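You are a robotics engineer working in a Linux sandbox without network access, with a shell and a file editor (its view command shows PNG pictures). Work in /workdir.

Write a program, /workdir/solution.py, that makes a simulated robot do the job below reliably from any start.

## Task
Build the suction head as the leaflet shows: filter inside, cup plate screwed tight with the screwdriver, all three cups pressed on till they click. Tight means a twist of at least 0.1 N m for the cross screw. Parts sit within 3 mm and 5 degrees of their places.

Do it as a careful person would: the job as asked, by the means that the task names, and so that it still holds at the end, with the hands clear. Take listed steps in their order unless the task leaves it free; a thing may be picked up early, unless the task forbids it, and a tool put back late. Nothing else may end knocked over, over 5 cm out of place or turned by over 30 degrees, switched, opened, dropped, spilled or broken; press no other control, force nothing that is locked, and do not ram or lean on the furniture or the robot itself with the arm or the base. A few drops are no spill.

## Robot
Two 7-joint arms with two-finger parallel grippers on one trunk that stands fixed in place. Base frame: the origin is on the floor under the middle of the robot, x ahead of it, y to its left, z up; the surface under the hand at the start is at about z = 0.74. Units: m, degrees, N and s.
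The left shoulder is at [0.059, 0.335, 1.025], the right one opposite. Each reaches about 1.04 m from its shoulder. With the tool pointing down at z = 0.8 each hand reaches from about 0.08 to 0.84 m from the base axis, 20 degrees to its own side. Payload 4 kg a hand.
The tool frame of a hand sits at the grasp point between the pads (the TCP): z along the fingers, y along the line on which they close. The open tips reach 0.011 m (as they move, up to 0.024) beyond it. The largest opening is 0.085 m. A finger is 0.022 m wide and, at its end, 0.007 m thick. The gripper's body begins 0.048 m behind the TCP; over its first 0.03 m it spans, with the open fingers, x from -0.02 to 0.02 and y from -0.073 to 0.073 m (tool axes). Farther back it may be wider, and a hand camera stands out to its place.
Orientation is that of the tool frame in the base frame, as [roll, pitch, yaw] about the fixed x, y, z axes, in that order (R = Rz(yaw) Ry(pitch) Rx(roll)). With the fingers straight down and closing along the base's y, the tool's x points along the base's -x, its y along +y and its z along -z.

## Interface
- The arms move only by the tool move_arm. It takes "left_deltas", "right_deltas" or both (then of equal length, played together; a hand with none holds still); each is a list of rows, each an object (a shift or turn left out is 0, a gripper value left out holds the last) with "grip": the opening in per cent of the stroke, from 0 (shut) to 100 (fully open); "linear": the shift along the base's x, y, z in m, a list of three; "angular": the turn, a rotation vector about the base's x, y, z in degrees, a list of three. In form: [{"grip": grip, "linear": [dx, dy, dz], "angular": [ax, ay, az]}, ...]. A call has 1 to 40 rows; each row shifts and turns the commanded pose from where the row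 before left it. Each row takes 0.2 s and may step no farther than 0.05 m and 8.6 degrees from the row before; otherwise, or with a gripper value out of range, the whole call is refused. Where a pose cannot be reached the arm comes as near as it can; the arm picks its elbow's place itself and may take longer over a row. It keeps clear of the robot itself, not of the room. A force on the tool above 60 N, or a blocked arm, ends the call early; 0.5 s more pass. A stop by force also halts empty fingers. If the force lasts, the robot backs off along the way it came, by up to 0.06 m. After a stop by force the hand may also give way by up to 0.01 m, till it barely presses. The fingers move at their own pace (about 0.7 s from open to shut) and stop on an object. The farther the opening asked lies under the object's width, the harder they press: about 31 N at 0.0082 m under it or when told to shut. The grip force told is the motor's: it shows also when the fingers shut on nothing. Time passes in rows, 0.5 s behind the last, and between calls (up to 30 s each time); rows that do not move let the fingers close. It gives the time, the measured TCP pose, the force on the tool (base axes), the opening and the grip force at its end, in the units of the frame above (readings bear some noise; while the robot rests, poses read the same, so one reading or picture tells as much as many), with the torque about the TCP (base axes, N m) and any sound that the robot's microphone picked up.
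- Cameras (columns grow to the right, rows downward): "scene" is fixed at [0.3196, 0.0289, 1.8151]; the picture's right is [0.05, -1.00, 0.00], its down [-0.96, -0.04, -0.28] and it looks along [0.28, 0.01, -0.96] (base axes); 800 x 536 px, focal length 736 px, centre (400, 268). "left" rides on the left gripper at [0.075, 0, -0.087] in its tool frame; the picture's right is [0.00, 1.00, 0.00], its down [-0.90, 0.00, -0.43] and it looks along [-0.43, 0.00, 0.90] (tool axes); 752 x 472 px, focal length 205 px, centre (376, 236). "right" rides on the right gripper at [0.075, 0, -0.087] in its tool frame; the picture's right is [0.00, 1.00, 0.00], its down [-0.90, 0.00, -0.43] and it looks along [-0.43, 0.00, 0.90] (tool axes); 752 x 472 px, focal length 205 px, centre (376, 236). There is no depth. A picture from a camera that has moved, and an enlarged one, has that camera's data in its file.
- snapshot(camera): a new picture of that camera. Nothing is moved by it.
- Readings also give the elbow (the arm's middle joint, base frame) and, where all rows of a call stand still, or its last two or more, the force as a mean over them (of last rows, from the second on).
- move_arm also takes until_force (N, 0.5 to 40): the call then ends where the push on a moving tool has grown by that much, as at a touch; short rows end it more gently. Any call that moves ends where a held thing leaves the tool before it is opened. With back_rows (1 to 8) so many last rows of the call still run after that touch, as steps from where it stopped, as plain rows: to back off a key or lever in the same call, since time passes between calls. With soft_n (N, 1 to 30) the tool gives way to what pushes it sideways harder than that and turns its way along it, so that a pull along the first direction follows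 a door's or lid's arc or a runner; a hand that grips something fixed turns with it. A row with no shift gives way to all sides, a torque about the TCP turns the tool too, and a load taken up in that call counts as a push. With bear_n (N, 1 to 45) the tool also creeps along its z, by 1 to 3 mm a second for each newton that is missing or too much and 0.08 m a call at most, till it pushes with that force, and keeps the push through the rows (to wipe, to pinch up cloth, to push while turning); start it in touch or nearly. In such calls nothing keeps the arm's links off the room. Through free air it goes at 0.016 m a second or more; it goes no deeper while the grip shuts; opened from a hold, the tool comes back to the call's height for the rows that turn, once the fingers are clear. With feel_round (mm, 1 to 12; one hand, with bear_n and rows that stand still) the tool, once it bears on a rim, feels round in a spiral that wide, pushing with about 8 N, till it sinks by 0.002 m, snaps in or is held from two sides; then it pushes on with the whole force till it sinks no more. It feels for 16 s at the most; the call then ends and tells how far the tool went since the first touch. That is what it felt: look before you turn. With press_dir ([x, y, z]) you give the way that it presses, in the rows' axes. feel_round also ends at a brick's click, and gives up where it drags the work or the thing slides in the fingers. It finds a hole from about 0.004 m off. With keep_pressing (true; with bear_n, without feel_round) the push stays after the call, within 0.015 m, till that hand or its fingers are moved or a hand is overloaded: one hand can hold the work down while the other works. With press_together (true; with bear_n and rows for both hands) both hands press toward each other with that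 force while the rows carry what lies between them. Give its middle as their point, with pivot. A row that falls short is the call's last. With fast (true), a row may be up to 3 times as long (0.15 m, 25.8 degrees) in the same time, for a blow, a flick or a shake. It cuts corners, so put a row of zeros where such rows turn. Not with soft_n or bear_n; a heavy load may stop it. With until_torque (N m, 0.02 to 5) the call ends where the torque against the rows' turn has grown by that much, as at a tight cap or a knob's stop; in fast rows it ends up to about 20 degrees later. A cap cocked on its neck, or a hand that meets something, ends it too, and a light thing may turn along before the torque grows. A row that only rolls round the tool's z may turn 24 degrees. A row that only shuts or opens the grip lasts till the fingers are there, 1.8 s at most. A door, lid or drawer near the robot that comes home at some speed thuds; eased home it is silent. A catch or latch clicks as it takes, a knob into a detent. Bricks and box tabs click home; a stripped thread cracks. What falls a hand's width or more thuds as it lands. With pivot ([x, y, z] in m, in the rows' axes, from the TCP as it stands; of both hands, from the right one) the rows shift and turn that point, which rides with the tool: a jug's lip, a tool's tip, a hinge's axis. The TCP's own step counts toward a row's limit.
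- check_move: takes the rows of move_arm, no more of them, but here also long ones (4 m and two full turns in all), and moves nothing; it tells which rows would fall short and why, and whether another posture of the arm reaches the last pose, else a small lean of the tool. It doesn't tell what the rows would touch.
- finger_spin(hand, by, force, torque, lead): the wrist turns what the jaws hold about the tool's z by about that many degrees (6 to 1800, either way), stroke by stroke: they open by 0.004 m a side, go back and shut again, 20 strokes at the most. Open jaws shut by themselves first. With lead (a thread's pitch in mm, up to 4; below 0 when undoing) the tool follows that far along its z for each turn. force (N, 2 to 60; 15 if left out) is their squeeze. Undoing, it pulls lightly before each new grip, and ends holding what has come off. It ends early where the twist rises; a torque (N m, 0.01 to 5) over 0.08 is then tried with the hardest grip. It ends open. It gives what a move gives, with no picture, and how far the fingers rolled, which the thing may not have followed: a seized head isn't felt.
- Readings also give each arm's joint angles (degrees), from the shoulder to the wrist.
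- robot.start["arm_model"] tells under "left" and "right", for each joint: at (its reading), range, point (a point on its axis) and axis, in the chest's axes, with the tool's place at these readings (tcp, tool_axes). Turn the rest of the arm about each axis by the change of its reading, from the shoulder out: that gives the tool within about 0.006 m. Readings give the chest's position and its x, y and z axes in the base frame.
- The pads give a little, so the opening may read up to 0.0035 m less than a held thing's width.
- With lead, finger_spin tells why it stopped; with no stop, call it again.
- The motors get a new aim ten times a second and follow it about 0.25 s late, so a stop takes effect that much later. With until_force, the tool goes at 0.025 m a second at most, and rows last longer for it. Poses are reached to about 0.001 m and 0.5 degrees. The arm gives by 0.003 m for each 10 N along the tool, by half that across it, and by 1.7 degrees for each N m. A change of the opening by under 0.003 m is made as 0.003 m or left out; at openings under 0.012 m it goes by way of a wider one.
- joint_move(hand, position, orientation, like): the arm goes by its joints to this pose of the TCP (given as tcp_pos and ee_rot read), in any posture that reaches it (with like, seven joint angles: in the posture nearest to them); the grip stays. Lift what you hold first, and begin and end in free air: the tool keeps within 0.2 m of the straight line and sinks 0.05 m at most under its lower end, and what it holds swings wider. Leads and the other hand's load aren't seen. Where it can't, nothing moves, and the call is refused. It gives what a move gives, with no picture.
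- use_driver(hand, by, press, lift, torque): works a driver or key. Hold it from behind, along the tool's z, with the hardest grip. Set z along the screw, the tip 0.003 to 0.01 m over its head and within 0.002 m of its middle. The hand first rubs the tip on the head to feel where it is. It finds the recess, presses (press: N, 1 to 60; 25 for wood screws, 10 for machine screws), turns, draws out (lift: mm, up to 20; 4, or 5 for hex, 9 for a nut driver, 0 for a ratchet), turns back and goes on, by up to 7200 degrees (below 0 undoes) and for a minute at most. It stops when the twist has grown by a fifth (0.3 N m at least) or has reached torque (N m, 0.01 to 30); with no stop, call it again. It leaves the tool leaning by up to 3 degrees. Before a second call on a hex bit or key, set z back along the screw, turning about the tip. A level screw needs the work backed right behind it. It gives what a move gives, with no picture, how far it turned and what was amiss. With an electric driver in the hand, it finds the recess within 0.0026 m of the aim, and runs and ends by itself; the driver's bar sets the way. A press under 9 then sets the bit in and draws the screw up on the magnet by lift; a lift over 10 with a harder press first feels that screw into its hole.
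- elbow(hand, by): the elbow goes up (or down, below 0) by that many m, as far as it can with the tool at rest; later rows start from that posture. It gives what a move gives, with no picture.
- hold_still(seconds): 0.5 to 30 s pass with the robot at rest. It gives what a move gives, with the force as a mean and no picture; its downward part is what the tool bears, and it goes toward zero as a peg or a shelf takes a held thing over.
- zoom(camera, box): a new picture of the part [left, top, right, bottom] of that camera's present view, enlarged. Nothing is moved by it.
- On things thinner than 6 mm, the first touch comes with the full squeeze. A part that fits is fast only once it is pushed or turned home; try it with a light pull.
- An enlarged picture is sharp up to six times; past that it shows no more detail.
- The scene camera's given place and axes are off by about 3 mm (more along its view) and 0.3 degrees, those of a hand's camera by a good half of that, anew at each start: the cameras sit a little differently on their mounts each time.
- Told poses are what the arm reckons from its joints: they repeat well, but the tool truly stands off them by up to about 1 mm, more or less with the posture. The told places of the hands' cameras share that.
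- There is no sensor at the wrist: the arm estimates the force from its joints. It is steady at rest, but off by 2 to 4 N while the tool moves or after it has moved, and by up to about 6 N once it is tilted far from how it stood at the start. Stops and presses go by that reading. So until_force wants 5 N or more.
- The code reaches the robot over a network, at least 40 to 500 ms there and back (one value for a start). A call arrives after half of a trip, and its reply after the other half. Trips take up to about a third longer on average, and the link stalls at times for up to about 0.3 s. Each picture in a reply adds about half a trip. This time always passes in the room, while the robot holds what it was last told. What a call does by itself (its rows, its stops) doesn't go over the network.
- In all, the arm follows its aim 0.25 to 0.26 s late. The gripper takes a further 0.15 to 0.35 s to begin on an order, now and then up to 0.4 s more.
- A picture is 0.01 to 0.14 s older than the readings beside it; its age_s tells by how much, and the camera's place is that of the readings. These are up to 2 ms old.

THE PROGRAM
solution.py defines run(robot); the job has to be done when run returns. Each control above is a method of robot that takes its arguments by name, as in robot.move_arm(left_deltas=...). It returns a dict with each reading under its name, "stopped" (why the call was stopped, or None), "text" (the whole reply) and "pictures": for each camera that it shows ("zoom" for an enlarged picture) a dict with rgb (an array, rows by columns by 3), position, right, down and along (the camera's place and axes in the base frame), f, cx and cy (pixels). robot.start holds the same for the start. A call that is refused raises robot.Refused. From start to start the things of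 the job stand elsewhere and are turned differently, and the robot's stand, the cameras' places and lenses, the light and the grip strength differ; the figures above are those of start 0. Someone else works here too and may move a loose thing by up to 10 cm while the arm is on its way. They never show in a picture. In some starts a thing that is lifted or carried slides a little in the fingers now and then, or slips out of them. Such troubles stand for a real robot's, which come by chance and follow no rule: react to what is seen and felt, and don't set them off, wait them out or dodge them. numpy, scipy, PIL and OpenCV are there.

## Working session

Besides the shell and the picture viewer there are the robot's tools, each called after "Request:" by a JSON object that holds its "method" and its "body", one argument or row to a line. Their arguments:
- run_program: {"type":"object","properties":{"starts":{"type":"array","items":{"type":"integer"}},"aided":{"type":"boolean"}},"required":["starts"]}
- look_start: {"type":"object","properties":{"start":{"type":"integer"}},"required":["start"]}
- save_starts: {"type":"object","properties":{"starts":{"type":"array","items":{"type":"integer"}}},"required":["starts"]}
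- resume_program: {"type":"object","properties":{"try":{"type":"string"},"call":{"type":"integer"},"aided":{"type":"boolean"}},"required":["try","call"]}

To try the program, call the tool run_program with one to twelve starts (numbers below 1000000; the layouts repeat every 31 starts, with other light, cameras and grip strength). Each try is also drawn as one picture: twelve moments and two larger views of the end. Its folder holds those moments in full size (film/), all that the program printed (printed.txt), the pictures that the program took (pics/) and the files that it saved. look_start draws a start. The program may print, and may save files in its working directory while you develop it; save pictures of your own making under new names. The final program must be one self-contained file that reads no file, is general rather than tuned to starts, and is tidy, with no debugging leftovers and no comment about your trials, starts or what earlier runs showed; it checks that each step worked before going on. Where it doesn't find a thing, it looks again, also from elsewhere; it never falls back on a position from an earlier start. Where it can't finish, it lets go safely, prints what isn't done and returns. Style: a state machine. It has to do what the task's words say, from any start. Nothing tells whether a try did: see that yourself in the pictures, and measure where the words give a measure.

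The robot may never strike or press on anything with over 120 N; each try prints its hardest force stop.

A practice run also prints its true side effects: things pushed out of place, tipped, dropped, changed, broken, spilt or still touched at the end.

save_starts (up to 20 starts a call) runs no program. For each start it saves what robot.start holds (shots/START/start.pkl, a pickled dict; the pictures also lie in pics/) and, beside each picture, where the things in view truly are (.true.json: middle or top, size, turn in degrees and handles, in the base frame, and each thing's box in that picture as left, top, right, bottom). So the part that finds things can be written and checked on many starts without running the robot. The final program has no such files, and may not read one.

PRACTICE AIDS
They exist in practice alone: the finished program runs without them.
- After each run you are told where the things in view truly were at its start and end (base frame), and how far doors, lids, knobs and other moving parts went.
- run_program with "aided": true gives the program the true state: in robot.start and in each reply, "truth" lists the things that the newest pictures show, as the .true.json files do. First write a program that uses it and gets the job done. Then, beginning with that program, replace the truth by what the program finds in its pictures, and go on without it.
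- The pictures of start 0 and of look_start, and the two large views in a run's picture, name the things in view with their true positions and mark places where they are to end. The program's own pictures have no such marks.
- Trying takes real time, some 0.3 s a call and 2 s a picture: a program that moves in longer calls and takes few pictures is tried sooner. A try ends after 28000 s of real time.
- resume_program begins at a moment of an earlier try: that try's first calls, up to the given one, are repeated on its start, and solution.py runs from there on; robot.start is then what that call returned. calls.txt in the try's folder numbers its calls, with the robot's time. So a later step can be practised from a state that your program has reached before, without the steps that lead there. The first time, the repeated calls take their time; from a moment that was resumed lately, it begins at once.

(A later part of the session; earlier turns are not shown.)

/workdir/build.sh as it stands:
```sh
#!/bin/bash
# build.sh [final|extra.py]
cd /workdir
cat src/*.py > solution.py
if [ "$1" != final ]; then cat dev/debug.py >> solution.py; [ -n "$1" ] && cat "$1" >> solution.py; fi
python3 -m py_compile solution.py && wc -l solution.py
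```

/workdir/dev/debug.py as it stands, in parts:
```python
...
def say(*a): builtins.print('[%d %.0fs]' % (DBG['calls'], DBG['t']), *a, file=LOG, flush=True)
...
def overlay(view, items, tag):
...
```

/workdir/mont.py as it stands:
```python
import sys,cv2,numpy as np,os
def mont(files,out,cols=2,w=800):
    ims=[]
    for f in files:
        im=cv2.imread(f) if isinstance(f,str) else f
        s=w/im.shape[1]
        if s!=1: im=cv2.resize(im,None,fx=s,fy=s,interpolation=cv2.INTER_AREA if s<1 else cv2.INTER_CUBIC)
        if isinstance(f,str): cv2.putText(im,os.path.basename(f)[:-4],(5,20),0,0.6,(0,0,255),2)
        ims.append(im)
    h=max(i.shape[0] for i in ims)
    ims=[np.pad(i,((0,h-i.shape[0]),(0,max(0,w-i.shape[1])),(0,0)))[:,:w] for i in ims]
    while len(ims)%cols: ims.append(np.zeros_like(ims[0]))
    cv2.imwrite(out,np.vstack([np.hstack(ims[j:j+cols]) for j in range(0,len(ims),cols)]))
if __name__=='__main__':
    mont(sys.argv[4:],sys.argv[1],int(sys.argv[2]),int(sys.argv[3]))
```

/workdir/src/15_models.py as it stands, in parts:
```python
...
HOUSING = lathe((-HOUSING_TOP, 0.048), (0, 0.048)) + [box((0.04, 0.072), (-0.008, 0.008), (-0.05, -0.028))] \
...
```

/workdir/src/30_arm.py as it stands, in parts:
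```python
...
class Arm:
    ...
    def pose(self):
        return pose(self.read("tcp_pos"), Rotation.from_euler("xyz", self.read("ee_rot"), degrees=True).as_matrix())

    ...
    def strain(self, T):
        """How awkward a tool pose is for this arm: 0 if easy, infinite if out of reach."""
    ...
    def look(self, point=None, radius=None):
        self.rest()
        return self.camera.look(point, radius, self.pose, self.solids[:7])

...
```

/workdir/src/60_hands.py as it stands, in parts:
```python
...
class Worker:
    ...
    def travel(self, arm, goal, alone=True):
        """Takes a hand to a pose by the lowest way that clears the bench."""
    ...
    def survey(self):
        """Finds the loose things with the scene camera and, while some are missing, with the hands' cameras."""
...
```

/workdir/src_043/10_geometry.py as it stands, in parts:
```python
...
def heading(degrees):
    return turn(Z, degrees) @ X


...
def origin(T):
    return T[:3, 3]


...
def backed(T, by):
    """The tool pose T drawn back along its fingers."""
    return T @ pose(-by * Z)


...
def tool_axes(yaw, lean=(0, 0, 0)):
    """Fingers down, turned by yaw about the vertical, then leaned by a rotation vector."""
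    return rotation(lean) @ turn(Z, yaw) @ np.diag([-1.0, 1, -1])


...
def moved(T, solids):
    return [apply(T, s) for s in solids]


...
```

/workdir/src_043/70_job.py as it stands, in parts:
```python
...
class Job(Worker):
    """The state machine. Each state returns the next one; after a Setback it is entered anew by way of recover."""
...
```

```bash
cd /workdir; ls runs | sed 's/_start.*//' | sort | uniq -c | tail -22 | tr '\n' ' '; echo; grep -B3 "LANDED" runs/0{29,3*,4*}_*/log.txt 2>/dev/null | grep -A3 "screw slipped" | grep LANDED | sed 's/runs\///; s/log.txt//' | cut -c1-200; df -h /workdir | tail -1
```

```text
      1 017       1 018       1 019      12 020       4 021       4 022       1 023       1 024       4 025       1 026       1 027       1 028       8 029       8 030       8 031       1 032       1 033      12 034      12 035       8 036      12 043       8 044 
030_start13/:[379 548s] !! LANDED [(' screw', [0.742, 0.052, 0.744], 78), (' screw', [0.648, 0.156, 0.854], 0)]
030_start13/:[418 602s] !! LANDED [(' screw', [0.712, 0.054, 0.749], 180), (' screw', [0.648, 0.157, 0.854], 0)]
030_start6/:[353 648s] !! LANDED [(' screw', [0.6, 0.175, 0.824], 0), (' screw', [0.598, 0.105, 0.824], 20)]
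030_start6/:[529 1006s] !! LANDED [(' screw', [0.6, 0.175, 0.824], 0), (' screw', [0.473, 0.005, 0.749], 180)]
030_start8/:[284 418s] !! LANDED [(' screw', [0.569, 0.165, 0.744], 78), (' screw', [0.6, -0.045, 0.824], 0)]
030_start9/:[218 285s] !! LANDED [(' screw', [0.447, 0.066, 0.744], 78), (' screw', [0.649, -0.061, 0.744], 78)]
031_start12/:[268 414s] !! LANDED [([0.009, -0.097, -0.071], 78), ([0.055, -0.11, -0.071], 78)]
031_start12/:[366 618s] !! LANDED [([0.009, -0.096, -0.071], 78), ([0.023, -0.046, -0.058], 180)]
031_start14/:[242 426s] !! LANDED []
031_start15/:[433 964s] !! LANDED [([0.062, 0.134, -0.071], 77), ([0.017, 0.19, -0.071], 78)]
031_start15/:[504 1127s] !! LANDED [([0.092, 0.118, -0.071], 77), ([0.017, 0.19, -0.071], 78)]
031_start15/:[606 1356s] !! LANDED [([0.092, 0.118, -0.071], 77), ([-0.155, 0.032, -0.071], 78)]
031_start15/:[719 1614s] !! LANDED [([-0.021, 0.029, 0.012], 78), ([-0.155, 0.032, -0.071], 78)]
031_start16/:[313 456s] !! LANDED [([0.047, -0.106, -0.071], 77), ([-0.169, 0.03, -0.071], 78)]
031_start16/:[719 1191s] !! LANDED [([0.003, -0.069, -0.067], 44), ([0.0, -0.035, 0.009], 0)]
031_start17/:[141 187s] !! LANDED [([0.093, 0.117, -0.071], 78), ([0.062, -0.356, -0.071], 78)]
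031_start9/:[216 286s] !! LANDED [([-0.116, -0.01, -0.071], 78), ([0.059, -0.091, -0.071], 78)]
031_start9/:[264 366s] !! LANDED [([-0.116, -0.01, -0.071], 78), ([0.026, -0.079, -0.071], 78)]
031_start9/:[312 450s] !! LANDED [([-0.116, -0.01, -0.071], 78), ([-0.08, -0.017, -0.066], 180)]
034_start11/:[277 425s] !! LANDED [([-0.0, -0.036, 0.009], 0), ([0.16, -0.001, -0.071], 78)]
034_start11/:[332 521s] !! LANDED [([-0.0, -0.036, 0.009], 0), ([-0.139, -0.076, -0.071], 78)]
034_start19/:[3998 5728s] !! LANDED [([0.001, 0.035, 0.009], 0), ([0.001, -0.035, 0.009], 0)]
035_start31/:[1011 1683s] !! LANDED [([-0.001, 0.035, 0.009], 0), ([0.007, 0.031, 0.012], 78)]
035_start31/:[4325 7118s] !! LANDED [([-0.001, 0.035, 0.009], 0), ([0.005, 0.031, 0.012], 78)]
035_start36/:[271 438s] !! LANDED [([0.001, 0.035, 0.009], 0), ([0.029, -0.047, -0.063], 78)]
035_start39/:[216 312s] !! LANDED [([0.001, -0.036, 0.009], 0), ([-0.056, -0.092, -0.071], 78)]
043_start167/:[484 873s] !! LANDED [([0.0, -0.035, 0.009], 0), ([0.077, -0.134, -0.059], 78)]
043_start168/:[205 385s] !! LANDED [([-0.003, -0.079, -0.071], 78), ([-0.023, -0.126, -0.071], 78)]
043_start62/:[277 426s] !! LANDED [([0.035, -0.083, -0.071], 78), ([-0.0, 0.035, 0.009], 0)]
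043_start62/:[1082 2013s] !! LANDED [([-0.16, -0.035, -0.071], 78), ([-0.0, 0.035, 0.009], 0)]
043_start62/:[1139 2118s] !! LANDED [([-0.097, -0.082, -0.071], 78), ([-0.0, 0.035, 0.009], 0)]
043_start67/:[435 833s] !! LANDED [([0.0, 0.034, 0.009], 0), ([-0.049, -0.216, -0.071], 78)]
044_start38/:[887 1102s] !! LANDED [([0.163, -0.014, -0.071], 78), ([-0.191, -0.009, -0.071], 78)]
044_start40/:[303 550s] !! LANDED []
044_start41/:[740 1224s] !! LANDED [([0.022, 0.056, -0.063], 78), ([0.0, -0.034, 0.009], 0)]
/dev/vda        252G   60G   22G  74% /
```

```bash
cd /workdir; grep -v check_move runs/044_start38/log.txt | awk -F'[][ ]' '$2>=180' | cut -c1-190 | head -150
```

```text
[186 277s] !! PLACED [([-0.093, -0.044, -0.071], 78, 96.0), ([-0.012, 0.072, -0.071], 78, 111.0)]
[186 277s] STATE seat_plate
[189 277s]   see(scene) screw q0.62 at [0.5561 0.046  0.7443] tilt 78 | off [-0.9 -0.   0.3] tilt 78 yaw 96.0
[194 285s]   see(hand) plate q0.77 at [0.6631 0.3312 0.755 ] tilt 0 yaw -134.0 | off [0.1 0.2 0. ] tilt 0 yaw -134.0
[194 285s]  grasp plate left [0.6735 0.3212 0.7737] yaw 90 lean 0@-180 open 0.058 cost -3.0
[207 304s]   closed 0.0421 off [-0.3  0.1  0.8] q [-18.8, 65.3, -46.6, 65.9, 46.0, 66.4, 62.5]
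[213 316s]   load plate q0.68 at [0.6354 0.0908 0.8651] tilt 0 yaw -90.5 | off [ 0.4 -0.2  1.1] tilt 0 yaw -91.0 moved [ 0.1  0.2 -0.7] [-0.4 -0.  -0.2] open 0.0421
[213 316s]  set_in [0.6494 0.0905 0.8487] yaw 133 lean 1@-137 q [7.6, 57.8, -39.7, 52.9, 33.5, 78.4, 7.7]
[219 325s]    poke True [0.1 0.3 7.2] [0.1, -0.7, -3.5]
[227 337s]    poke True [-0.5  0.7  1. ] [1.8, -1.1, -2.0]
[231 342s] STATE seat_plate
[235 346s]   fit in confirm q0.82 moved [-0.5  0.9  0. ] [0. 0. 0.] to [0.6491 0.0911 0.815 ]
[235 346s] STATE stand_screw
[239 350s]   fit in confirm q0.31 moved [ 3.8 -2.5  0. ] [0. 0. 0.] to [0.6536 0.1226 0.815 ]
[240 350s]   fit in confirm q0.31 moved [4.2 3.7 0. ] [0. 0. 0.] to [0.6535 0.0588 0.815 ]
[245 354s]   see(scene) screw q0.61 at [0.556  0.0459 0.7443] tilt 78 | off [-1.  -0.1  0.3] tilt 78 yaw 96.0
[246 354s]   see(scene) screw q0.62 at [0.6375 0.1619 0.7443] tilt 78 | off [-0.5 -0.1  0.3] tilt 78 yaw 111.0
[259 377s]   !! lean screw q0.66 at [0.6375 0.1621 0.7443] tilt 78 | off [-0.5  0.1  0.3] tilt 78 yaw 111.0 cpu 5
[273 412s]   !! lean screw q0.64 at [0.5571 0.0463 0.7443] tilt 78 | off [0.1 0.3 0.3] tilt 78 yaw 96.0 cpu 5
[278 430s]   see(hand) screw q0.62 at [0.6373 0.1615 0.7443] tilt 78 | off [-0.7 -0.5  0.3] tilt 78 yaw 111.0
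[278 430s]  grasp screw left [0.6375 0.1745 0.7659] yaw -91 lean 20@89 open 0.026 cost 22.2
[293 456s]   closed 0.0044 off [-0.   0.1  2.7] q [-4.4, 56.7, -17.8, 75.8, -7.0, 47.3, -89.5]
[305 482s]  put down [0.466  0.0732 0.8203] yaw 69 lean 5@-22
[310 485s]   see(scene) screw q0.62 at [0.4574 0.0802 0.7443] tilt 78 | off [-1.6  0.2  0.3] tilt 78 yaw -97.0
[314 493s]   see(hand) screw q0.35 at [0.4594 0.0818 0.7443] tilt 78 | off [0.4 1.8 0.3] tilt 78 yaw -97.0
[314 493s] !! stand_screw: the screw is not where it was
[317 497s] STATE stand_screw
[323 507s]   fit in confirm q0.30 moved [ 3.9 -2.4  0. ] [0. 0. 0.] to [0.6537 0.1227 0.815 ]
[324 507s]   fit in confirm q0.31 moved [4.4 4.  0. ] [0. 0. 0.] to [0.6538 0.0591 0.815 ]
[329 512s]   see(scene) screw q0.19 at [ 0.6347 -0.0737  0.749 ] tilt 180 | off [  77.7 -119.7    5. ] tilt 78 yaw 96.0
[331 512s]   see(scene) screw q0.23 at [0.5967 0.0375 0.757 ] tilt 180 | off [39.7 -8.5 13. ] tilt 78 yaw 96.0
[332 512s]   see(scene) screw q0.16 at [ 0.7411 -0.0356  0.749 ] tilt 180 | off [184.1 -81.6   5. ] tilt 78 yaw 96.0
[334 512s]   see(scene) screw q0.21 at [ 0.6641 -0.1958  0.7563] tilt 78 | off [ 107.1 -241.8   12.3] tilt 78 yaw 96.0
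[336 512s]   see(scene) screw q0.19 at [ 0.6706 -0.0694  0.7563] tilt 78 | off [ 113.6 -115.4   12.3] tilt 78 yaw 96.0
[337 512s]   see(scene) screw q0.22 at [ 0.8565 -0.1965  0.7443] tilt 78 | off [ 299.5 -242.5    0.3] tilt 78 yaw 96.0
[342 512s]   see(scene) screw q0.23 at [0.5965 0.1419 0.757 ] tilt 180 | off [39.5 95.9 13. ] tilt 78 yaw 96.0
[344 512s]   see(scene) screw q0.22 at [0.5936 0.1411 0.757 ] tilt 0 | off [36.6 95.1 13. ] tilt 78 yaw 96.0
[347 512s]   see(scene) screw q0.20 at [ 0.6254 -0.1879  0.7563] tilt 78 | off [  68.4 -233.9   12.3] tilt 78 yaw 96.0
[348 512s]   see(scene) screw q0.16 at [ 0.6767 -0.2367  0.749 ] tilt 0 | off [ 119.7 -282.7    5. ] tilt 78 yaw 96.0
[349 512s]   see(scene) screw q0.22 at [ 0.6438 -0.1629  0.761 ] tilt 180 | off [  86.8 -208.9   17. ] tilt 78 yaw 96.0
[353 512s]   see(scene) screw q0.24 at [0.5936 0.1411 0.757 ] tilt 0 | off [36.6 95.1 13. ] tilt 78 yaw 96.0
[356 512s]   see(scene) screw q0.21 at [ 0.6514 -0.1081  0.761 ] tilt 180 | off [  94.4 -154.1   17. ] tilt 78 yaw 96.0
[362 531s]   see(hand) screw q0.04 at [0.2485 0.1053 0.7443] tilt 78 | off [-210.5   25.3    0.3] tilt 78 yaw -97.0
[365 531s]   see(hand) screw q0.08 at [0.231  0.1512 0.749 ] tilt 0 | off [-228.    71.2    5. ] tilt 78 yaw -97.0
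[366 531s]   see(hand) screw q0.11 at [0.6421 0.1544 0.7443] tilt 78 | off [ 85.1 108.4   0.3] tilt 78 yaw 96.0
[368 531s]   see(hand) screw q0.04 at [0.2372 0.1477 0.7443] tilt 78 | off [-221.8   67.7    0.3] tilt 78 yaw -97.0
[376 549s]   see(hand) screw q0.13 at [ 0.4719 -0.1733  0.7443] tilt 78 | off [ -85.1 -219.3    0.3] tilt 78 yaw 96.0
[377 549s]   see(hand) screw q0.08 at [ 0.6545 -0.1583  0.761 ] tilt 0 | off [  97.5 -204.3   17. ] tilt 78 yaw 96.0
[378 549s]   see(hand) screw q0.06 at [0.2385 0.0278 0.7443] tilt 78 | off [-220.5  -52.2    0.3] tilt 78 yaw -97.0
[379 549s]   see(hand) screw q0.07 at [0.4289 0.     0.7443] tilt 78 | off [-30.1 -80.    0.3] tilt 78 yaw -97.0
[381 549s]   see(hand) screw q0.07 at [ 0.6727 -0.0707  0.761 ] tilt 180 | off [ 115.7 -116.7   17. ] tilt 78 yaw 96.0
[382 549s]   see(hand) screw q0.07 at [ 0.6531 -0.098   0.7563] tilt 78 | off [  96.1 -144.    12.3] tilt 78 yaw 96.0
[390 565s]   see(hand) screw q0.09 at [ 0.7503 -0.0445  0.7443] tilt 78 | off [193.3 -90.5   0.3] tilt 78 yaw 96.0
[400 575s]   see(hand) screw q0.17 at [ 0.4761 -0.1862  0.7443] tilt 78 | off [ -80.9 -232.2    0.3] tilt 78 yaw 96.0
[402 575s]   see(hand) screw q0.14 at [0.5901 0.0384 0.757 ] tilt 0 | off [33.1 -7.6 13. ] tilt 78 yaw 96.0
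[412 587s]   see(hand) screw q0.30 at [0.6264 0.0192 0.749 ] tilt 0 | off [ 69.4 -26.8   5. ] tilt 78 yaw 96.0
[413 587s]   see(hand) screw q0.13 at [0.5787 0.1186 0.749 ] tilt 180 | off [21.7 72.6  5. ] tilt 78 yaw 96.0
[414 587s]   see(hand) screw q0.18 at [ 0.6598 -0.0219  0.7443] tilt 78 | off [102.8 -67.9   0.3] tilt 78 yaw 96.0
[416 587s]   see(hand) screw q0.30 at [0.6264 0.0192 0.749 ] tilt 0 | off [ 69.4 -26.8   5. ] tilt 78 yaw 96.0
[417 587s]   see(hand) screw q0.24 at [0.7048 0.037  0.7523] tilt 78 | off [147.8  -9.    8.3] tilt 78 yaw 96.0
[418 587s]   see(hand) screw q0.14 at [ 0.7477 -0.0423  0.7443] tilt 78 | off [190.7 -88.3   0.3] tilt 78 yaw 96.0
[420 587s]   see(hand) screw q0.19 at [0.6368 0.1534 0.832 ] tilt 0 | off [ 79.8 107.4  88. ] tilt 78 yaw 96.0
[421 587s]   see(hand) screw q0.24 at [ 0.6312 -0.0764  0.7443] tilt 78 | off [  74.2 -122.4    0.3] tilt 78 yaw 96.0
[424 587s]   see(hand) screw q0.11 at [ 0.6768 -0.0367  0.7443] tilt 78 | off [119.8 -82.7   0.3] tilt 78 yaw 96.0
[426 587s]   see(hand) screw q0.22 at [ 0.451  -0.0583  0.7443] tilt 78 | off [  -8.  -138.3    0.3] tilt 78 yaw -97.0
[427 587s]   see(hand) screw q0.19 at [ 0.4483 -0.0368  0.7443] tilt 78 | off [ -10.7 -116.8    0.3] tilt 78 yaw -97.0
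[428 587s]   see(hand) screw q0.20 at [ 0.4394 -0.0108  0.7443] tilt 78 | off [-19.6 -90.8   0.3] tilt 78 yaw -97.0
[432 587s]   see(hand) screw q0.12 at [0.8139 0.2103 0.7443] tilt 78 | off [256.9 164.3   0.3] tilt 78 yaw 96.0
[434 587s]   see(hand) screw q0.18 at [ 0.6625 -0.001   0.7443] tilt 78 | off [105.5 -47.    0.3] tilt 78 yaw 96.0
[442 608s]   see(hand) screw q0.34 at [0.6711 0.1226 0.757 ] tilt 180 | off [114.1  76.6  13. ] tilt 78 yaw 96.0
[443 608s]   see(hand) screw q0.21 at [0.6703 0.048  0.7523] tilt 78 | off [113.3   2.    8.3] tilt 78 yaw 96.0
[444 608s]   see(hand) screw q0.29 at [0.6132 0.0343 0.832 ] tilt 0 | off [ 56.2 -11.7  88. ] tilt 78 yaw 96.0
[446 608s]   see(hand) screw q0.17 at [ 0.6656 -0.0731  0.7443] tilt 78 | off [ 108.6 -119.1    0.3] tilt 78 yaw 96.0
[447 608s]   see(hand) screw q0.27 at [0.6134 0.0344 0.832 ] tilt 0 | off [ 56.4 -11.6  88. ] tilt 78 yaw 96.0
[449 608s]   see(hand) screw q0.29 at [0.6133 0.0343 0.832 ] tilt 0 | off [ 56.3 -11.7  88. ] tilt 78 yaw 96.0
[450 608s]   see(hand) screw q0.16 at [ 0.6318 -0.0743  0.7443] tilt 78 | off [  74.8 -120.3    0.3] tilt 78 yaw 96.0
[453 608s]   see(hand) screw q0.26 at [0.6185 0.1703 0.7443] tilt 78 | off [ 61.5 124.3   0.3] tilt 78 yaw 96.0
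[454 608s]   see(hand) screw q0.18 at [0.2232 0.4122 0.7443] tilt 78 | off [-235.8  332.2    0.3] tilt 78 yaw -97.0
[456 608s]   see(hand) screw q0.29 at [0.6245 0.0752 0.757 ] tilt 180 | off [67.5 29.2 13. ] tilt 78 yaw 96.0
[458 608s]   see(hand) screw q0.27 at [ 0.4485 -0.0655  0.7443] tilt 78 | off [ -10.5 -145.5    0.3] tilt 78 yaw -97.0
[460 608s]   see(hand) screw q0.20 at [ 0.6567 -0.1519  0.761 ] tilt 0 | off [  99.7 -197.9   17. ] tilt 78 yaw 96.0
[461 608s]   see(hand) screw q0.22 at [ 0.6563 -0.0951  0.761 ] tilt 0 | off [  99.3 -141.1   17. ] tilt 78 yaw 96.0
[462 608s]   see(hand) screw q0.15 at [ 0.6641 -0.279   0.749 ] tilt 180 | off [ 107.1 -325.     5. ] tilt 78 yaw 96.0
[479 648s]   !! lean screw q0.08 at [0.6711 0.1226 0.832 ] tilt 0 | off [114.1  76.6  88. ] tilt 78 yaw 96.0 cpu 0
[486 658s]   see(hand) screw q0.22 at [0.5845 0.1497 0.7443] tilt 78 | off [ 27.5 103.7   0.3] tilt 78 yaw 96.0
[487 658s]   see(hand) screw q0.03 at [0.6329 0.0322 0.8273] tilt 78 | off [ 75.9 -13.8  83.3] tilt 78 yaw 96.0
[488 658s]   see(hand) screw q0.25 at [0.7039 0.1441 0.7523] tilt 78 | off [146.9  98.1   8.3] tilt 78 yaw 96.0
[489 658s]   see(hand) screw q0.16 at [ 0.6972 -0.0387  0.7443] tilt 78 | off [140.2 -84.7   0.3] tilt 78 yaw 96.0
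[496 658s]   see(hand) screw q0.05 at [0.2366 0.3813 0.7443] tilt 78 | off [-222.4  301.3    0.3] tilt 78 yaw -97.0
[504 670s]   see(hand) screw q0.21 at [ 0.6339 -0.0752  0.7443] tilt 78 | off [  76.9 -121.2    0.3] tilt 78 yaw 96.0
[506 670s]   see(hand) screw q0.18 at [0.5915 0.0304 0.7523] tilt 78 | off [ 34.5 -15.6   8.3] tilt 78 yaw 96.0
[507 670s]   see(hand) screw q0.17 at [0.7866 0.2351 0.7443] tilt 78 | off [229.6 189.1   0.3] tilt 78 yaw 96.0
[509 670s]   see(hand) screw q0.21 at [ 0.6698 -0.19    0.7563] tilt 78 | off [ 112.8 -236.    12.3] tilt 78 yaw 96.0
[510 670s]   see(hand) screw q0.18 at [ 0.6245 -0.1864  0.7563] tilt 78 | off [  67.5 -232.4   12.3] tilt 78 yaw 96.0
[512 670s]   see(hand) screw q0.24 at [0.7325 0.1063 0.7443] tilt 78 | off [175.5  60.3   0.3] tilt 78 yaw 96.0
[516 670s]   see(hand) screw q0.22 at [ 0.4752 -0.1836  0.7443] tilt 78 | off [ -81.8 -229.6    0.3] tilt 78 yaw 96.0
[522 684s]   see(hand) screw q0.43 at [0.5569 0.0474 0.7443] tilt 78 | off [-0.1  1.4  0.3] tilt 78 yaw 96.0
[522 684s]  grasp screw right [0.5548 0.0454 0.7658] yaw -135 lean 10@-135 open 0.018 cost 0.8
[537 708s]   closed 0.0103 off [-0.4  0.4  1.5] q [31.0, 53.0, -10.5, 79.5, 11.9, 38.3, -0.6]
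[546 724s]  put down [0.4581 0.0817 0.8275] yaw 150 lean 10@152
[551 730s]   see(scene) screw q0.61 at [0.4401 0.0795 0.7443] tilt 78 | off [-1.9 -0.5  0.3] tilt 78 yaw 179.0
[552 730s]   see(scene) screw q0.19 at [ 0.6362 -0.0771  0.7443] tilt 78 | off [ 177.2 -158.1    0.3] tilt 78 yaw -97.0
[553 730s]   see(scene) screw q0.22 at [0.5933 0.1406 0.757 ] tilt 0 | off [134.3  59.6  13. ] tilt 78 yaw -97.0
[555 730s]   see(scene) screw q0.24 at [0.597  0.0368 0.757 ] tilt 180 | off [138.  -44.2  13. ] tilt 78 yaw -97.0
[556 730s]   see(scene) screw q0.15 at [ 0.7489 -0.0436  0.7443] tilt 78 | off [ 289.9 -124.6    0.3] tilt 78 yaw -97.0
[558 730s]   see(scene) screw q0.18 at [ 0.6637 -0.1976  0.7563] tilt 78 | off [ 204.7 -278.6   12.3] tilt 78 yaw -97.0
[559 730s]   see(scene) screw q0.22 at [ 0.6707 -0.07    0.7563] tilt 78 | off [ 211.7 -151.    12.3] tilt 78 yaw -97.0
[561 730s]   see(scene) screw q0.17 at [ 0.863  -0.201   0.7443] tilt 78 | off [ 404.  -282.     0.3] tilt 78 yaw -97.0
[566 730s]   see(scene) screw q0.24 at [0.5934 0.1408 0.757 ] tilt 0 | off [134.4  59.8  13. ] tilt 78 yaw -97.0
[568 730s]   see(scene) screw q0.22 at [0.5936 0.1408 0.757 ] tilt 0 | off [134.6  59.8  13. ] tilt 78 yaw -97.0
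[571 730s]   see(scene) screw q0.15 at [ 0.6704 -0.2293  0.7563] tilt 78 | off [ 211.4 -310.3   12.3] tilt 78 yaw -97.0
[572 730s]   see(scene) screw q0.18 at [ 0.6254 -0.1869  0.7563] tilt 78 | off [ 166.4 -267.9   12.3] tilt 78 yaw -97.0
[573 730s]   see(scene) screw q0.22 at [ 0.6526 -0.1667  0.761 ] tilt 180 | off [ 193.6 -247.7   17. ] tilt 78 yaw -97.0
[577 730s]   see(scene) screw q0.24 at [0.5933 0.1407 0.757 ] tilt 0 | off [134.3  59.7  13. ] tilt 78 yaw -97.0
[585 750s]   see(hand) screw q0.20 at [0.5943 0.1434 0.7523] tilt 78 | off [135.3  62.4   8.3] tilt 78 yaw -97.0
[586 750s]   see(hand) screw q0.03 at [0.2301 0.0869 0.7443] tilt 78 | off [-211.9    6.9    0.3] tilt 78 yaw 179.0
[587 750s]   see(hand) screw q0.10 at [0.7066 0.1397 0.7443] tilt 78 | off [247.6  58.7   0.3] tilt 78 yaw -97.0
[588 750s]   see(hand) screw q0.07 at [0.7182 0.0834 0.7443] tilt 78 | off [259.2   2.4   0.3] tilt 78 yaw -97.0
[590 750s]   see(hand) screw q0.15 at [0.595 0.136 0.749] tilt 180 | off [136.  55.   5.] tilt 78 yaw -97.0
[592 750s]   see(hand) screw q0.11 at [0.5928 0.139  0.7443] tilt 78 | off [133.8  58.    0.3] tilt 78 yaw -97.0
[593 750s]   see(hand) screw q0.05 at [0.2408 0.1531 0.749 ] tilt 0 | off [-201.2   73.1    5. ] tilt 78 yaw 179.0
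[594 750s]   see(hand) screw q0.11 at [0.7067 0.1393 0.7443] tilt 78 | off [247.7  58.3   0.3] tilt 78 yaw -97.0
[595 750s]   see(hand) screw q0.12 at [0.7162 0.0973 0.7523] tilt 78 | off [257.2  16.3   8.3] tilt 78 yaw -97.0
[597 750s]   see(hand) screw q0.12 at [0.5929 0.139  0.7443] tilt 78 | off [133.9  58.    0.3] tilt 78 yaw -97.0
[598 750s]   see(hand) screw q0.04 at [0.2398 0.1484 0.749 ] tilt 180 | off [-202.2   68.4    5. ] tilt 78 yaw 179.0
[599 750s]   see(hand) screw q0.10 at [0.7046 0.1412 0.7443] tilt 78 | off [245.6  60.2   0.3] tilt 78 yaw -97.0
[607 773s]   see(hand) screw q0.11 at [ 0.4718 -0.1726  0.7443] tilt 78 | off [  12.8 -253.6    0.3] tilt 78 yaw -97.0
[608 773s]   see(hand) screw q0.07 at [ 0.6589 -0.164   0.7563] tilt 78 | off [ 199.9 -245.    12.3] tilt 78 yaw -97.0
[609 773s]   see(hand) screw q0.08 at [0.2436 0.0257 0.749 ] tilt 0 | off [-198.4  -54.3    5. ] tilt 78 yaw 179.0
[611 773s]   see(hand) screw q0.09 at [ 0.6534 -0.106   0.761 ] tilt 180 | off [ 194.4 -187.    17. ] tilt 78 yaw -97.0
[612 773s]   see(hand) screw q0.07 at [ 0.6748 -0.0729  0.7563] tilt 78 | off [ 215.8 -153.9   12.3] tilt 78 yaw -97.0
[620 789s]   see(hand) screw q0.08 at [ 0.7407 -0.0353  0.7443] tilt 78 | off [ 281.7 -116.3    0.3] tilt 78 yaw -97.0
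[621 789s]   see(hand) screw q0.16 at [0.5959 0.1474 0.7523] tilt 78 | off [136.9  66.4   8.3] tilt 78 yaw -97.0
[622 789s]   see(hand) screw q0.11 at [0.5892 0.0389 0.7523] tilt 78 | off [130.2 -42.1   8.3] tilt 78 yaw -97.0
[624 789s]   see(hand) screw q0.10 at [ 0.7348 -0.0373  0.7443] tilt 78 | off [ 275.8 -118.3    0.3] tilt 78 yaw -97.0
[626 789s]   see(hand) screw q0.10 at [ 0.7333 -0.0355  0.7443] tilt 78 | off [ 274.3 -116.5    0.3] tilt 78 yaw -97.0
[627 789s]   see(hand) screw q0.14 at [ 0.6257 -0.0807  0.7443] tilt 78 | off [ 166.7 -161.7    0.3] tilt 78 yaw -97.0
[635 804s]   see(hand) screw q0.19 at [ 0.4758 -0.1878  0.7443] tilt 78 | off [  16.8 -268.8    0.3] tilt 78 yaw -97.0
[637 804s]   see(hand) screw q0.12 at [0.5889 0.0391 0.757 ] tilt 0 | off [129.9 -41.9  13. ] tilt 78 yaw -97.0
[647 816s]   see(hand) screw q0.32 at [0.6262 0.0189 0.749 ] tilt 0 | off [167.2 -62.1   5. ] tilt 78 yaw -97.0
[648 816s]   see(hand) screw q0.13 at [0.5825 0.1207 0.757 ] tilt 180 | off [123.5  39.7  13. ] tilt 78 yaw -97.0
[649 816s]   see(hand) screw q0.16 at [ 0.6597 -0.0227  0.7443] tilt 78 | off [ 200.7 -103.7    0.3] tilt 78 yaw -97.0
[651 816s]   see(hand) screw q0.24 at [0.7048 0.0369 0.7523] tilt 78 | off [245.8 -44.1   8.3] tilt 78 yaw -97.0
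[652 816s]   see(hand) screw q0.17 at [ 0.7474 -0.0428  0.7443] tilt 78 | off [ 288.4 -123.8    0.3] tilt 78 yaw -97.0
[654 816s]   see(hand) screw q0.21 at [ 0.6391 -0.0771  0.7443] tilt 78 | off [ 180.1 -158.1    0.3] tilt 78 yaw -97.0
[655 816s]   see(hand) screw q0.18 at [0.6369 0.153  0.832 ] tilt 0 | off [177.9  72.   88. ] tilt 78 yaw -97.0
[658 816s]   see(hand) screw q0.12 at [ 0.6786 -0.0364  0.7443] tilt 78 | off [ 219.6 -117.4    0.3] tilt 78 yaw -97.0
[663 816s]   see(hand) screw q0.13 at [0.815  0.2087 0.7443] tilt 78 | off [356.  127.7   0.3] tilt 78 yaw -97.0
[665 816s]   see(hand) screw q0.23 at [0.7013 0.1444 0.757 ] tilt 0 | off [242.3  63.4  13. ] tilt 78 yaw -97.0
[673 833s]   see(hand) screw q0.38 at [0.6711 0.1224 0.757 ] tilt 180 | off [212.1  41.4  13. ] tilt 78 yaw -97.0
```

```bash
cd /workdir; cat dev/sheet.py; ls runs/044_start38/dbg | head -40 | tr '\n' ' '; grep -n "see(hand) screw" runs/044_start38/log.txt | awk '{print $1,$5}' | head -5
```

```text
import sys,glob,cv2
sys.path.insert(0,'/workdir')
from mont import mont
# sheet.py cols width glob...
files=[f for g in sys.argv[3:] for f in sorted(glob.glob('/workdir/runs/'+g))]
ims=[]
for f in files:
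    im=cv2.imread(f); cv2.putText(im,f.split('/')[3],(5,im.shape[0]-10),0,0.7,(0,255,0),2); ims.append(im)
mont(ims,'/workdir/v/a.png',int(sys.argv[1]),int(sys.argv[2])); print(len(ims))
001_find_housing.jpg 001_find_housing.pkl 002_find_housing.jpg 002_find_housing.pkl 003_find_housing.jpg 003_find_housing.pkl 004_find_housing.jpg 004_find_housing.pkl 005_confirm.jpg 005_confirm.pkl 006_scene_cup.jpg 006_scene_cup.pkl 007_scene_cup.jpg 007_scene_cup.pkl 008_scene_cup.jpg 008_scene_cup.pkl 009_scene_filter.jpg 009_scene_filter.pkl 010_scene_plate.jpg 010_scene_plate.pkl 011_scene_screwdriver.jpg 011_scene_screwdriver.pkl 012_scene_screw.jpg 012_scene_screw.pkl 013_scene_screw.jpg 013_scene_screw.pkl 014_scene_screw.jpg 014_scene_screw.pkl 015_scene_screw.jpg 015_scene_screw.pkl 016_scene_screw.jpg 016_scene_screw.pkl 017_scene_screw.jpg 017_scene_screw.pkl 018_scene_screw.jpg 018_scene_screw.pkl 019_scene_screw.jpg 019_scene_screw.pkl 020_scene_screw.jpg 020_scene_screw.pkl 37:[122 q0.54
41:[158 q0.41
63:[278 q0.62
68:[314 q0.35
86:[362 q0.04
```

```bash
cd /workdir; ls runs/044_start38/dbg/*hand_screw.jpg | head -4; f=$(ls runs/044_start38/dbg/*hand_screw.jpg | head -4 | sed 's/runs\///'); python3 dev/sheet.py 2 700 $f; for r in runs/044*/; do echo $r $(grep -B1 "grasp screw" $r/log.txt | grep -o "screw q0.[0-9]*" | cut -c8- | tr '\n' ' '); done;  grep -B1 "screw is not where" runs/044*/log.txt | cut -c1-160
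```

```text
runs/044_start38/dbg/028_hand_screw.jpg
runs/044_start38/dbg/030_hand_screw.jpg
runs/044_start38/dbg/045_hand_screw.jpg
runs/044_start38/dbg/047_hand_screw.jpg
4
runs/044_start167/ 0.49 0.51 0.57 0.38 0.52 0.55 0.48
runs/044_start168/ 0.56 0.51 0.47 0.55 0.46
runs/044_start38/ 0.54 0.41 0.62 0.43 0.52 0.56 0.55 0.45
runs/044_start40/ 0.50 0.57 0.53 0.49
runs/044_start41/ 0.59 0.57 0.51 0.43 0.48
runs/044_start43/ 0.62 0.47 0.56 0.53
runs/044_start44/ 0.50 0.57 0.55 0.52 0.55 0.55
runs/044_start47/ 0.48 0.52 0.59 0.43
runs/044_start167/log.txt-[162 274s]   see(hand) screw q0.15 at [ 0.6948 -0.0559  0.7443] tilt 78 | off [ 40.8 -36.9   0.3] tilt 78 yaw -27.0
runs/044_start167/log.txt:[162 274s] !! clear_round_housing: the screw is not where it was
--
runs/044_start168/log.txt-[353 601s]   see(hand) screw q0.13 at [0.7387 0.0152 0.7443] tilt 78 | off [133.7 -76.8  -7.7] tilt 78 yaw 81.0
runs/044_start168/log.txt:[353 601s] !! stand_screw: the screw is not where it was
--
runs/044_start38/log.txt-[314 493s]   see(hand) screw q0.35 at [0.4594 0.0818 0.7443] tilt 78 | off [0.4 1.8 0.3] tilt 78 yaw -97.0
runs/044_start38/log.txt:[314 493s] !! stand_screw: the screw is not where it was
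--
runs/044_start40/log.txt-[992 1658s]   see(hand) screw q0.04 at [0.5135 0.0609 0.7443] tilt 78 | off [-19.5 -10.1  -4.7] tilt 123 yaw 137.0
runs/044_start40/log.txt:[992 1658s] !! stand_screw: the screw is not where it was
--
runs/044_start41/log.txt-[950 1536s]   see(hand) screw q0.28 at [ 0.4362 -0.1792  0.7443] tilt 78 | off [-213.8 -184.2  -79.7] tilt 0 yaw -52.0
runs/044_start41/log.txt:[950 1536s] !! stand_screw: the screw is not where it was
--
runs/044_start41/log.txt-[1247 1958s]   see(hand) screw q0.31 at [0.6562 0.0014 0.8273] tilt 78 | off [ 6.2 -3.6  3.3] tilt 0 yaw -52.0
runs/044_start41/log.txt:[1247 1958s] !! stand_screw: the screw is not where it was
--
runs/044_start43/log.txt-[448 855s]   see(hand) screw q0.12 at [ 0.1703 -0.1494  0.7443] tilt 78 | off [-500.7 -180.4    0.3] tilt 78 yaw -166.0
runs/044_start43/log.txt:[448 855s] !! stand_screw: the screw is not where it was
--
runs/044_start43/log.txt-[603 1145s]   see(hand) screw q0.31 at [0.6181 0.1586 0.7443] tilt 78 | off [ 2.1  1.6 -5.7] tilt 126 yaw 165.0
runs/044_start43/log.txt:[603 1145s] !! stand_screw: the screw is not where it was
```

View /workdir/v/a.png

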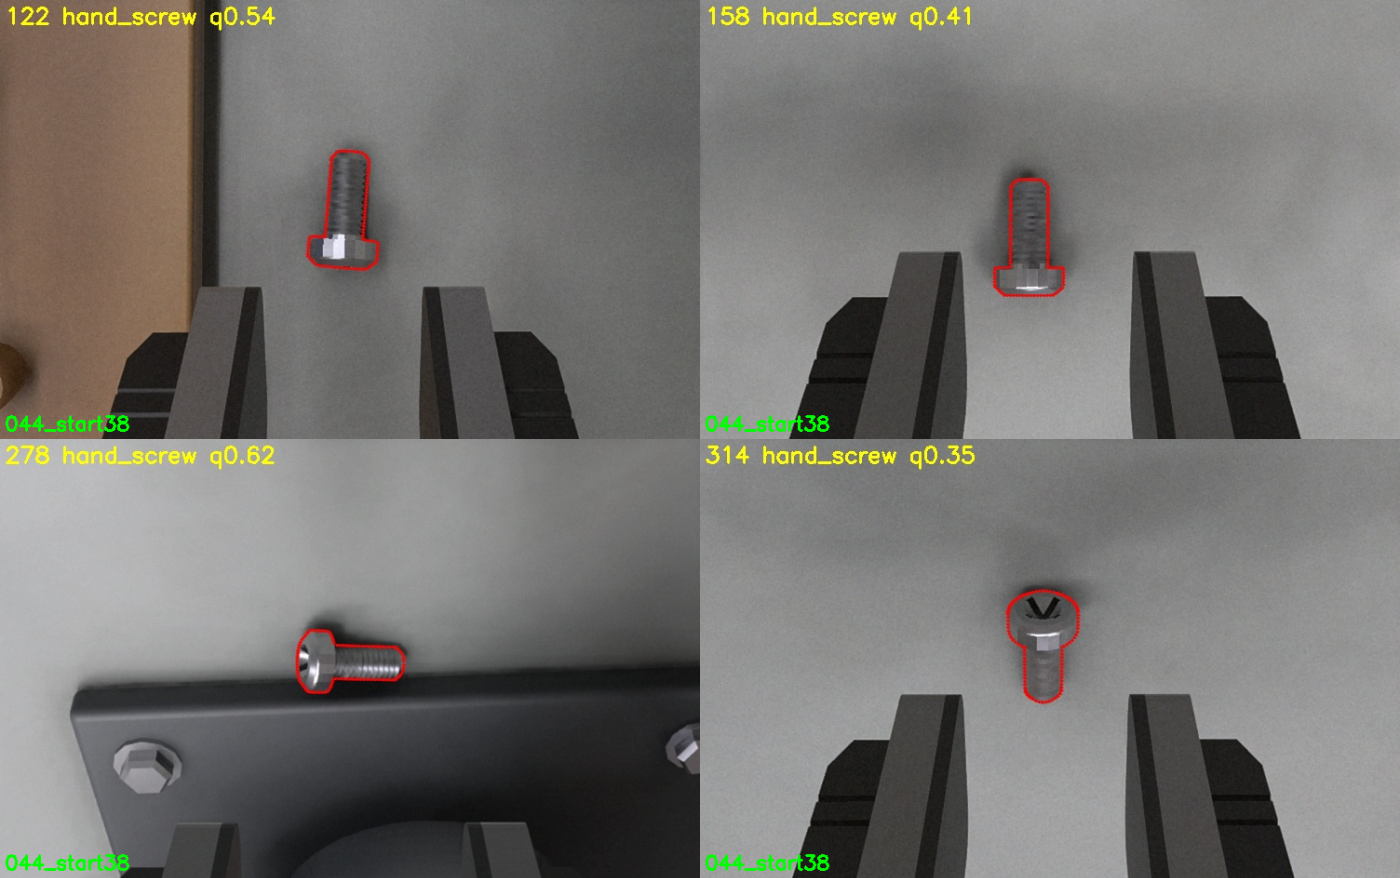

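```bash
cd /workdir; for r in 40 41 47 168 43 44; do ls runs/044_start$r/dbg/*lean_screw.jpg | head -6 | sed 's/runs\///' | awk 'NR==1||NR==3||NR==4||NR==6'; done > /tmp/l; python3 dev/sheet.py 4 480 $(cat /tmp/l)
```

```text
24
```

View /workdir/v/a.png

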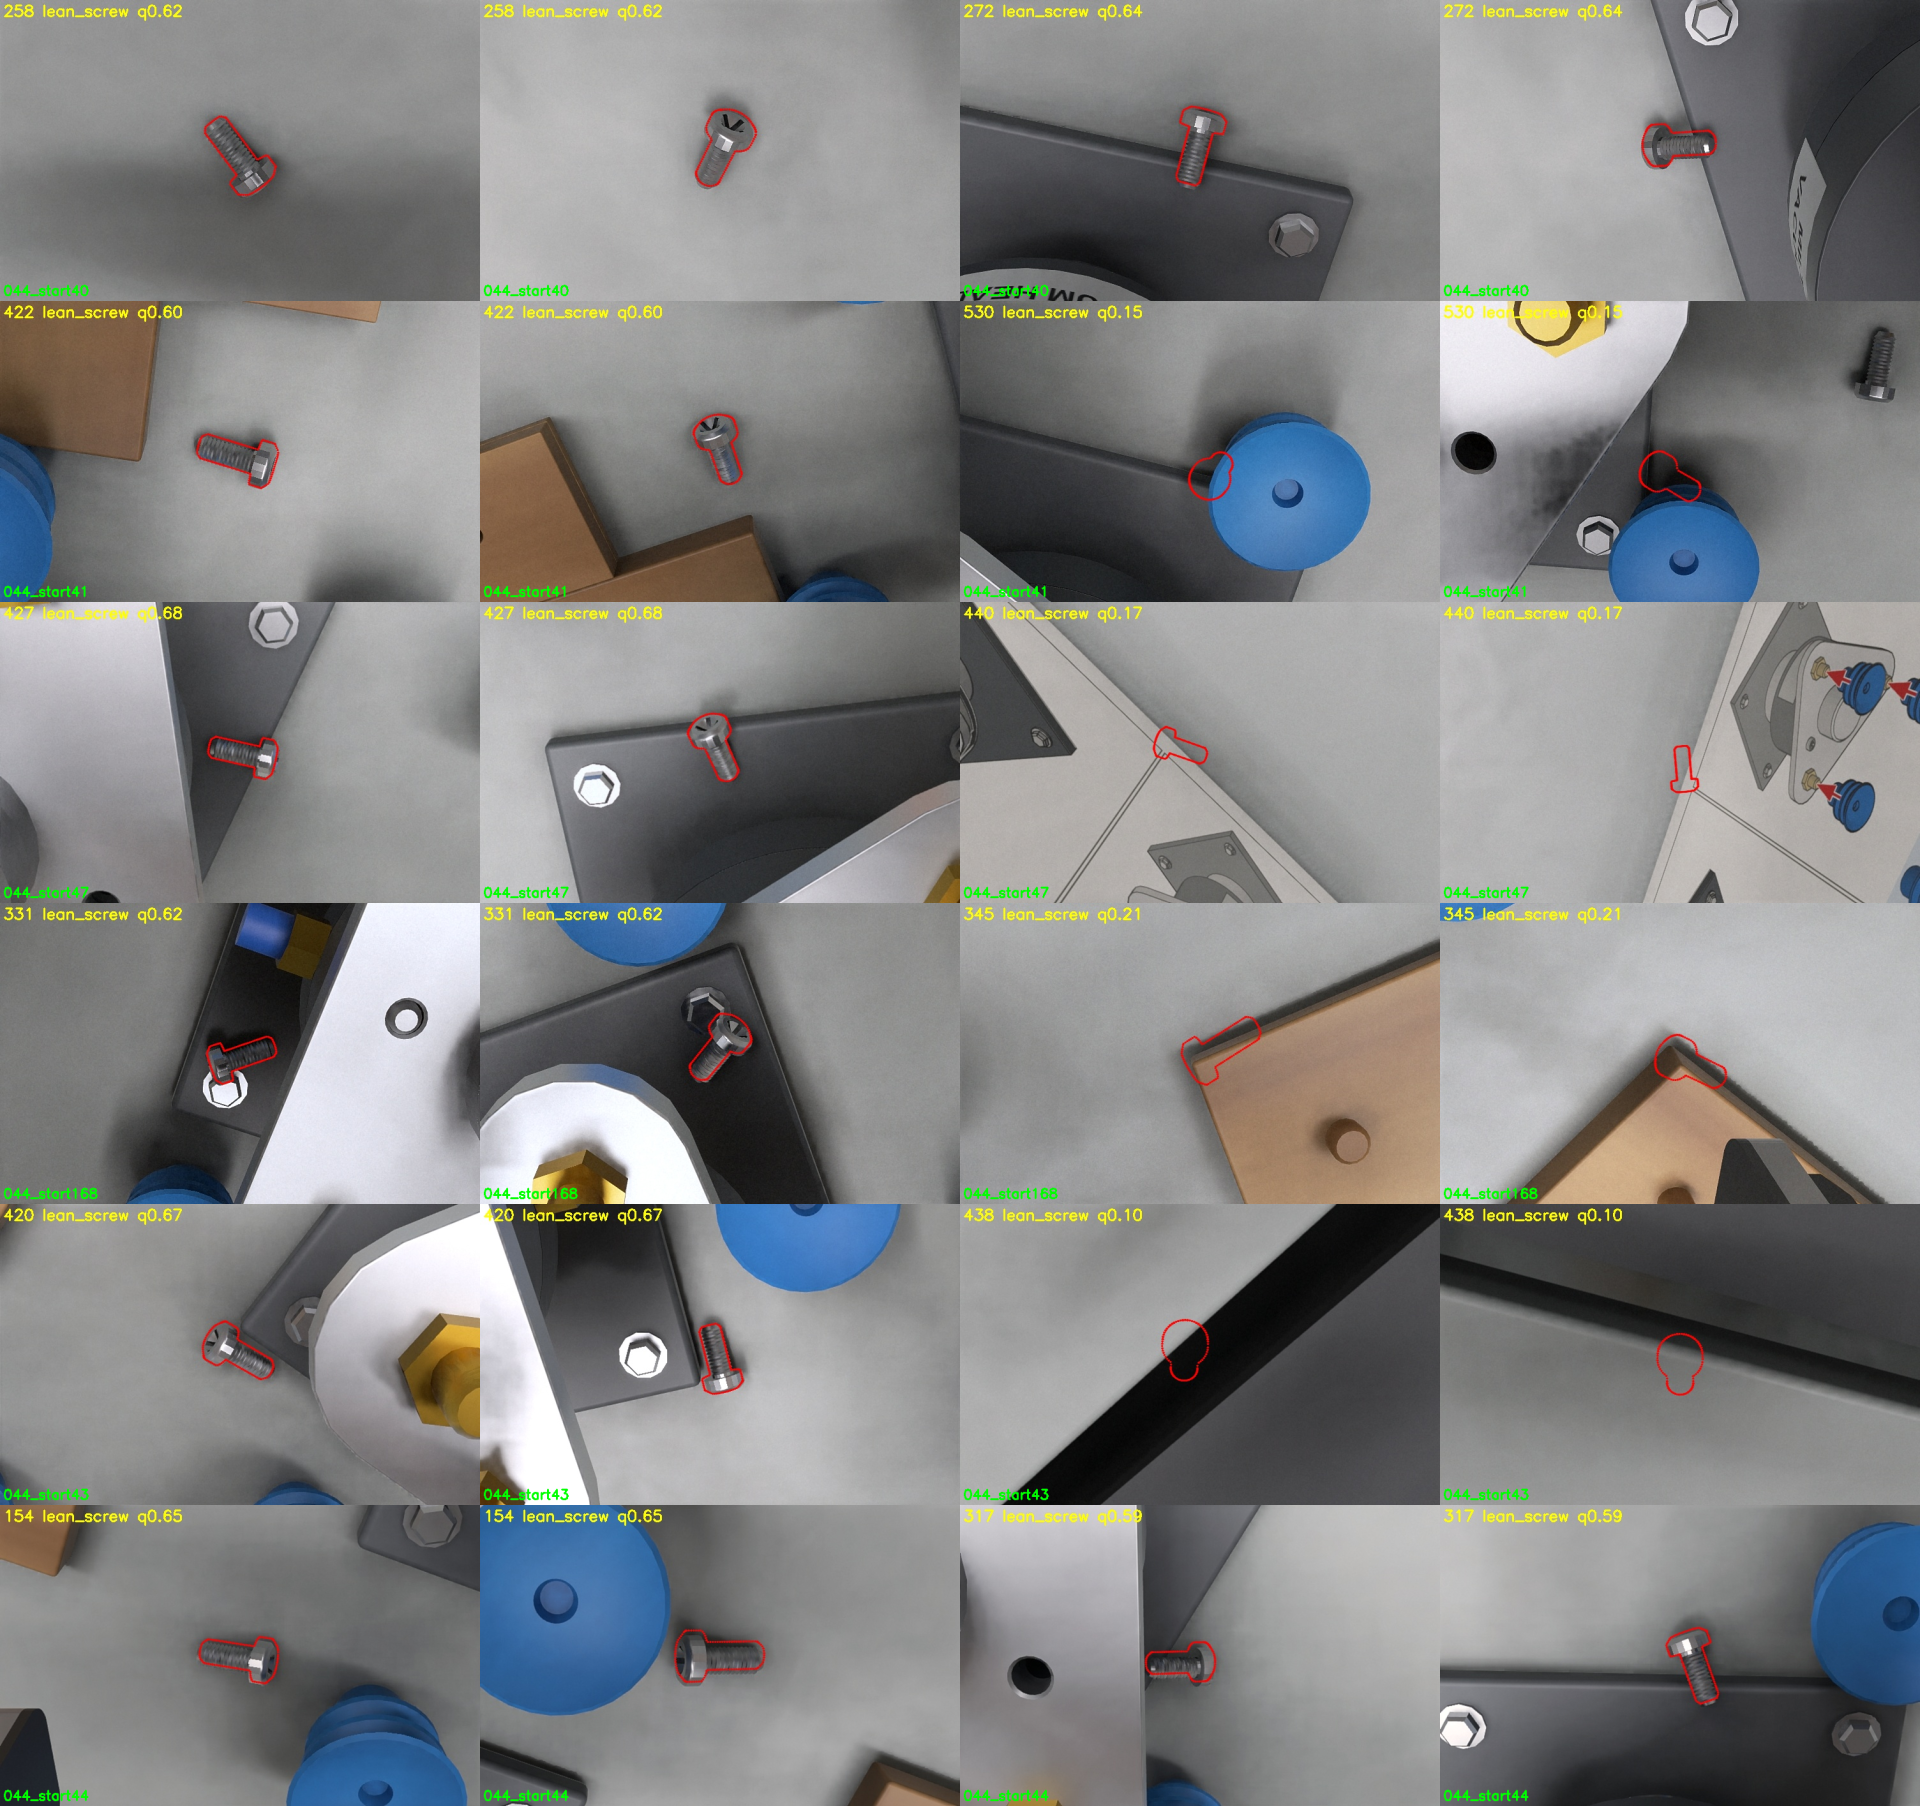

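```bash
cd /workdir; mkdir -p v; cat > dev/look_housing.py <<'P'

# ---- experiment: side views of the housing
def insert_filter(self):
    h = origin(self.bench.housing); self.survey()
    for arm, az, lean in ((self.left, 90, 62), (self.left, 135, 62), (self.left, 180, 50), (self.right, 225, 62), (self.right, 270, 62), (self.left, 60, 45)):
        for yaw in (az, az + 180):
            R = tool_axes(yaw, np.cross(Z, heading(az)) * lean)
            T = backed(pose(h + 0.02 * Z + 0.03 * heading(az), R), 0.06)
            if np.isinf(arm.strain(T)): continue
            try: self.travel(arm, T)
            except Setback as e: say(e); continue
            v = arm.look(h - 0.04 * Z, 0.08)
            overlay(v, [moved(self.bench.housing, HOUSING[:1])], 'side')
Job.insert_filter = insert_filter
P
./build.sh dev/look_housing.py
```

```text
2195 solution.py
```

Request:
{"method": "run_program", "body": {
  "starts": [0],
  "aided": true
}}

```text
start 0: the program ran to its end; ended at 130 s after 93 calls; force stops 0; side effects: none; picture: runs/045_start0/film.png
truly, at the start (base frame, m): air filter middle [0.667, 0.181, 0.759], turned -29.0 degrees; cup plate middle [0.606, 0.457, 0.755], turned -56.0 degrees; cross screw middle [0.722, -0.047, 0.744], turned -29.0 degrees; cross screw middle [0.665, -0.007, 0.744], turned 11.0 degrees; suction cup middle [0.644, -0.278, 0.758], turned 31.0 degrees; suction cup middle [0.727, 0.158, 0.758], turned 92.0 degrees; suction cup middle [0.705, -0.194, 0.758], turned -172.0 degrees; cross screwdriver middle [0.551, -0.128, 0.755], turned -81.0 degrees
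truly, at the end (base frame, m): air filter middle [0.667, 0.181, 0.759], turned -29.0 degrees; cup plate middle [0.606, 0.457, 0.755], turned -56.0 degrees; cross screw middle [0.722, -0.047, 0.744], turned -29.0 degrees; cross screw middle [0.665, -0.007, 0.744], turned 11.0 degrees; suction cup middle [0.644, -0.278, 0.758], turned 31.0 degrees; suction cup middle [0.727, 0.158, 0.758], turned 92.0 degrees; suction cup middle [0.705, -0.194, 0.758], turned -172.0 degrees; leaflet middle [0.891, 0.059, 0.873], turned -93.0 degrees; cross screwdriver middle [0.551, -0.128, 0.755], turned -81.0 degrees
```

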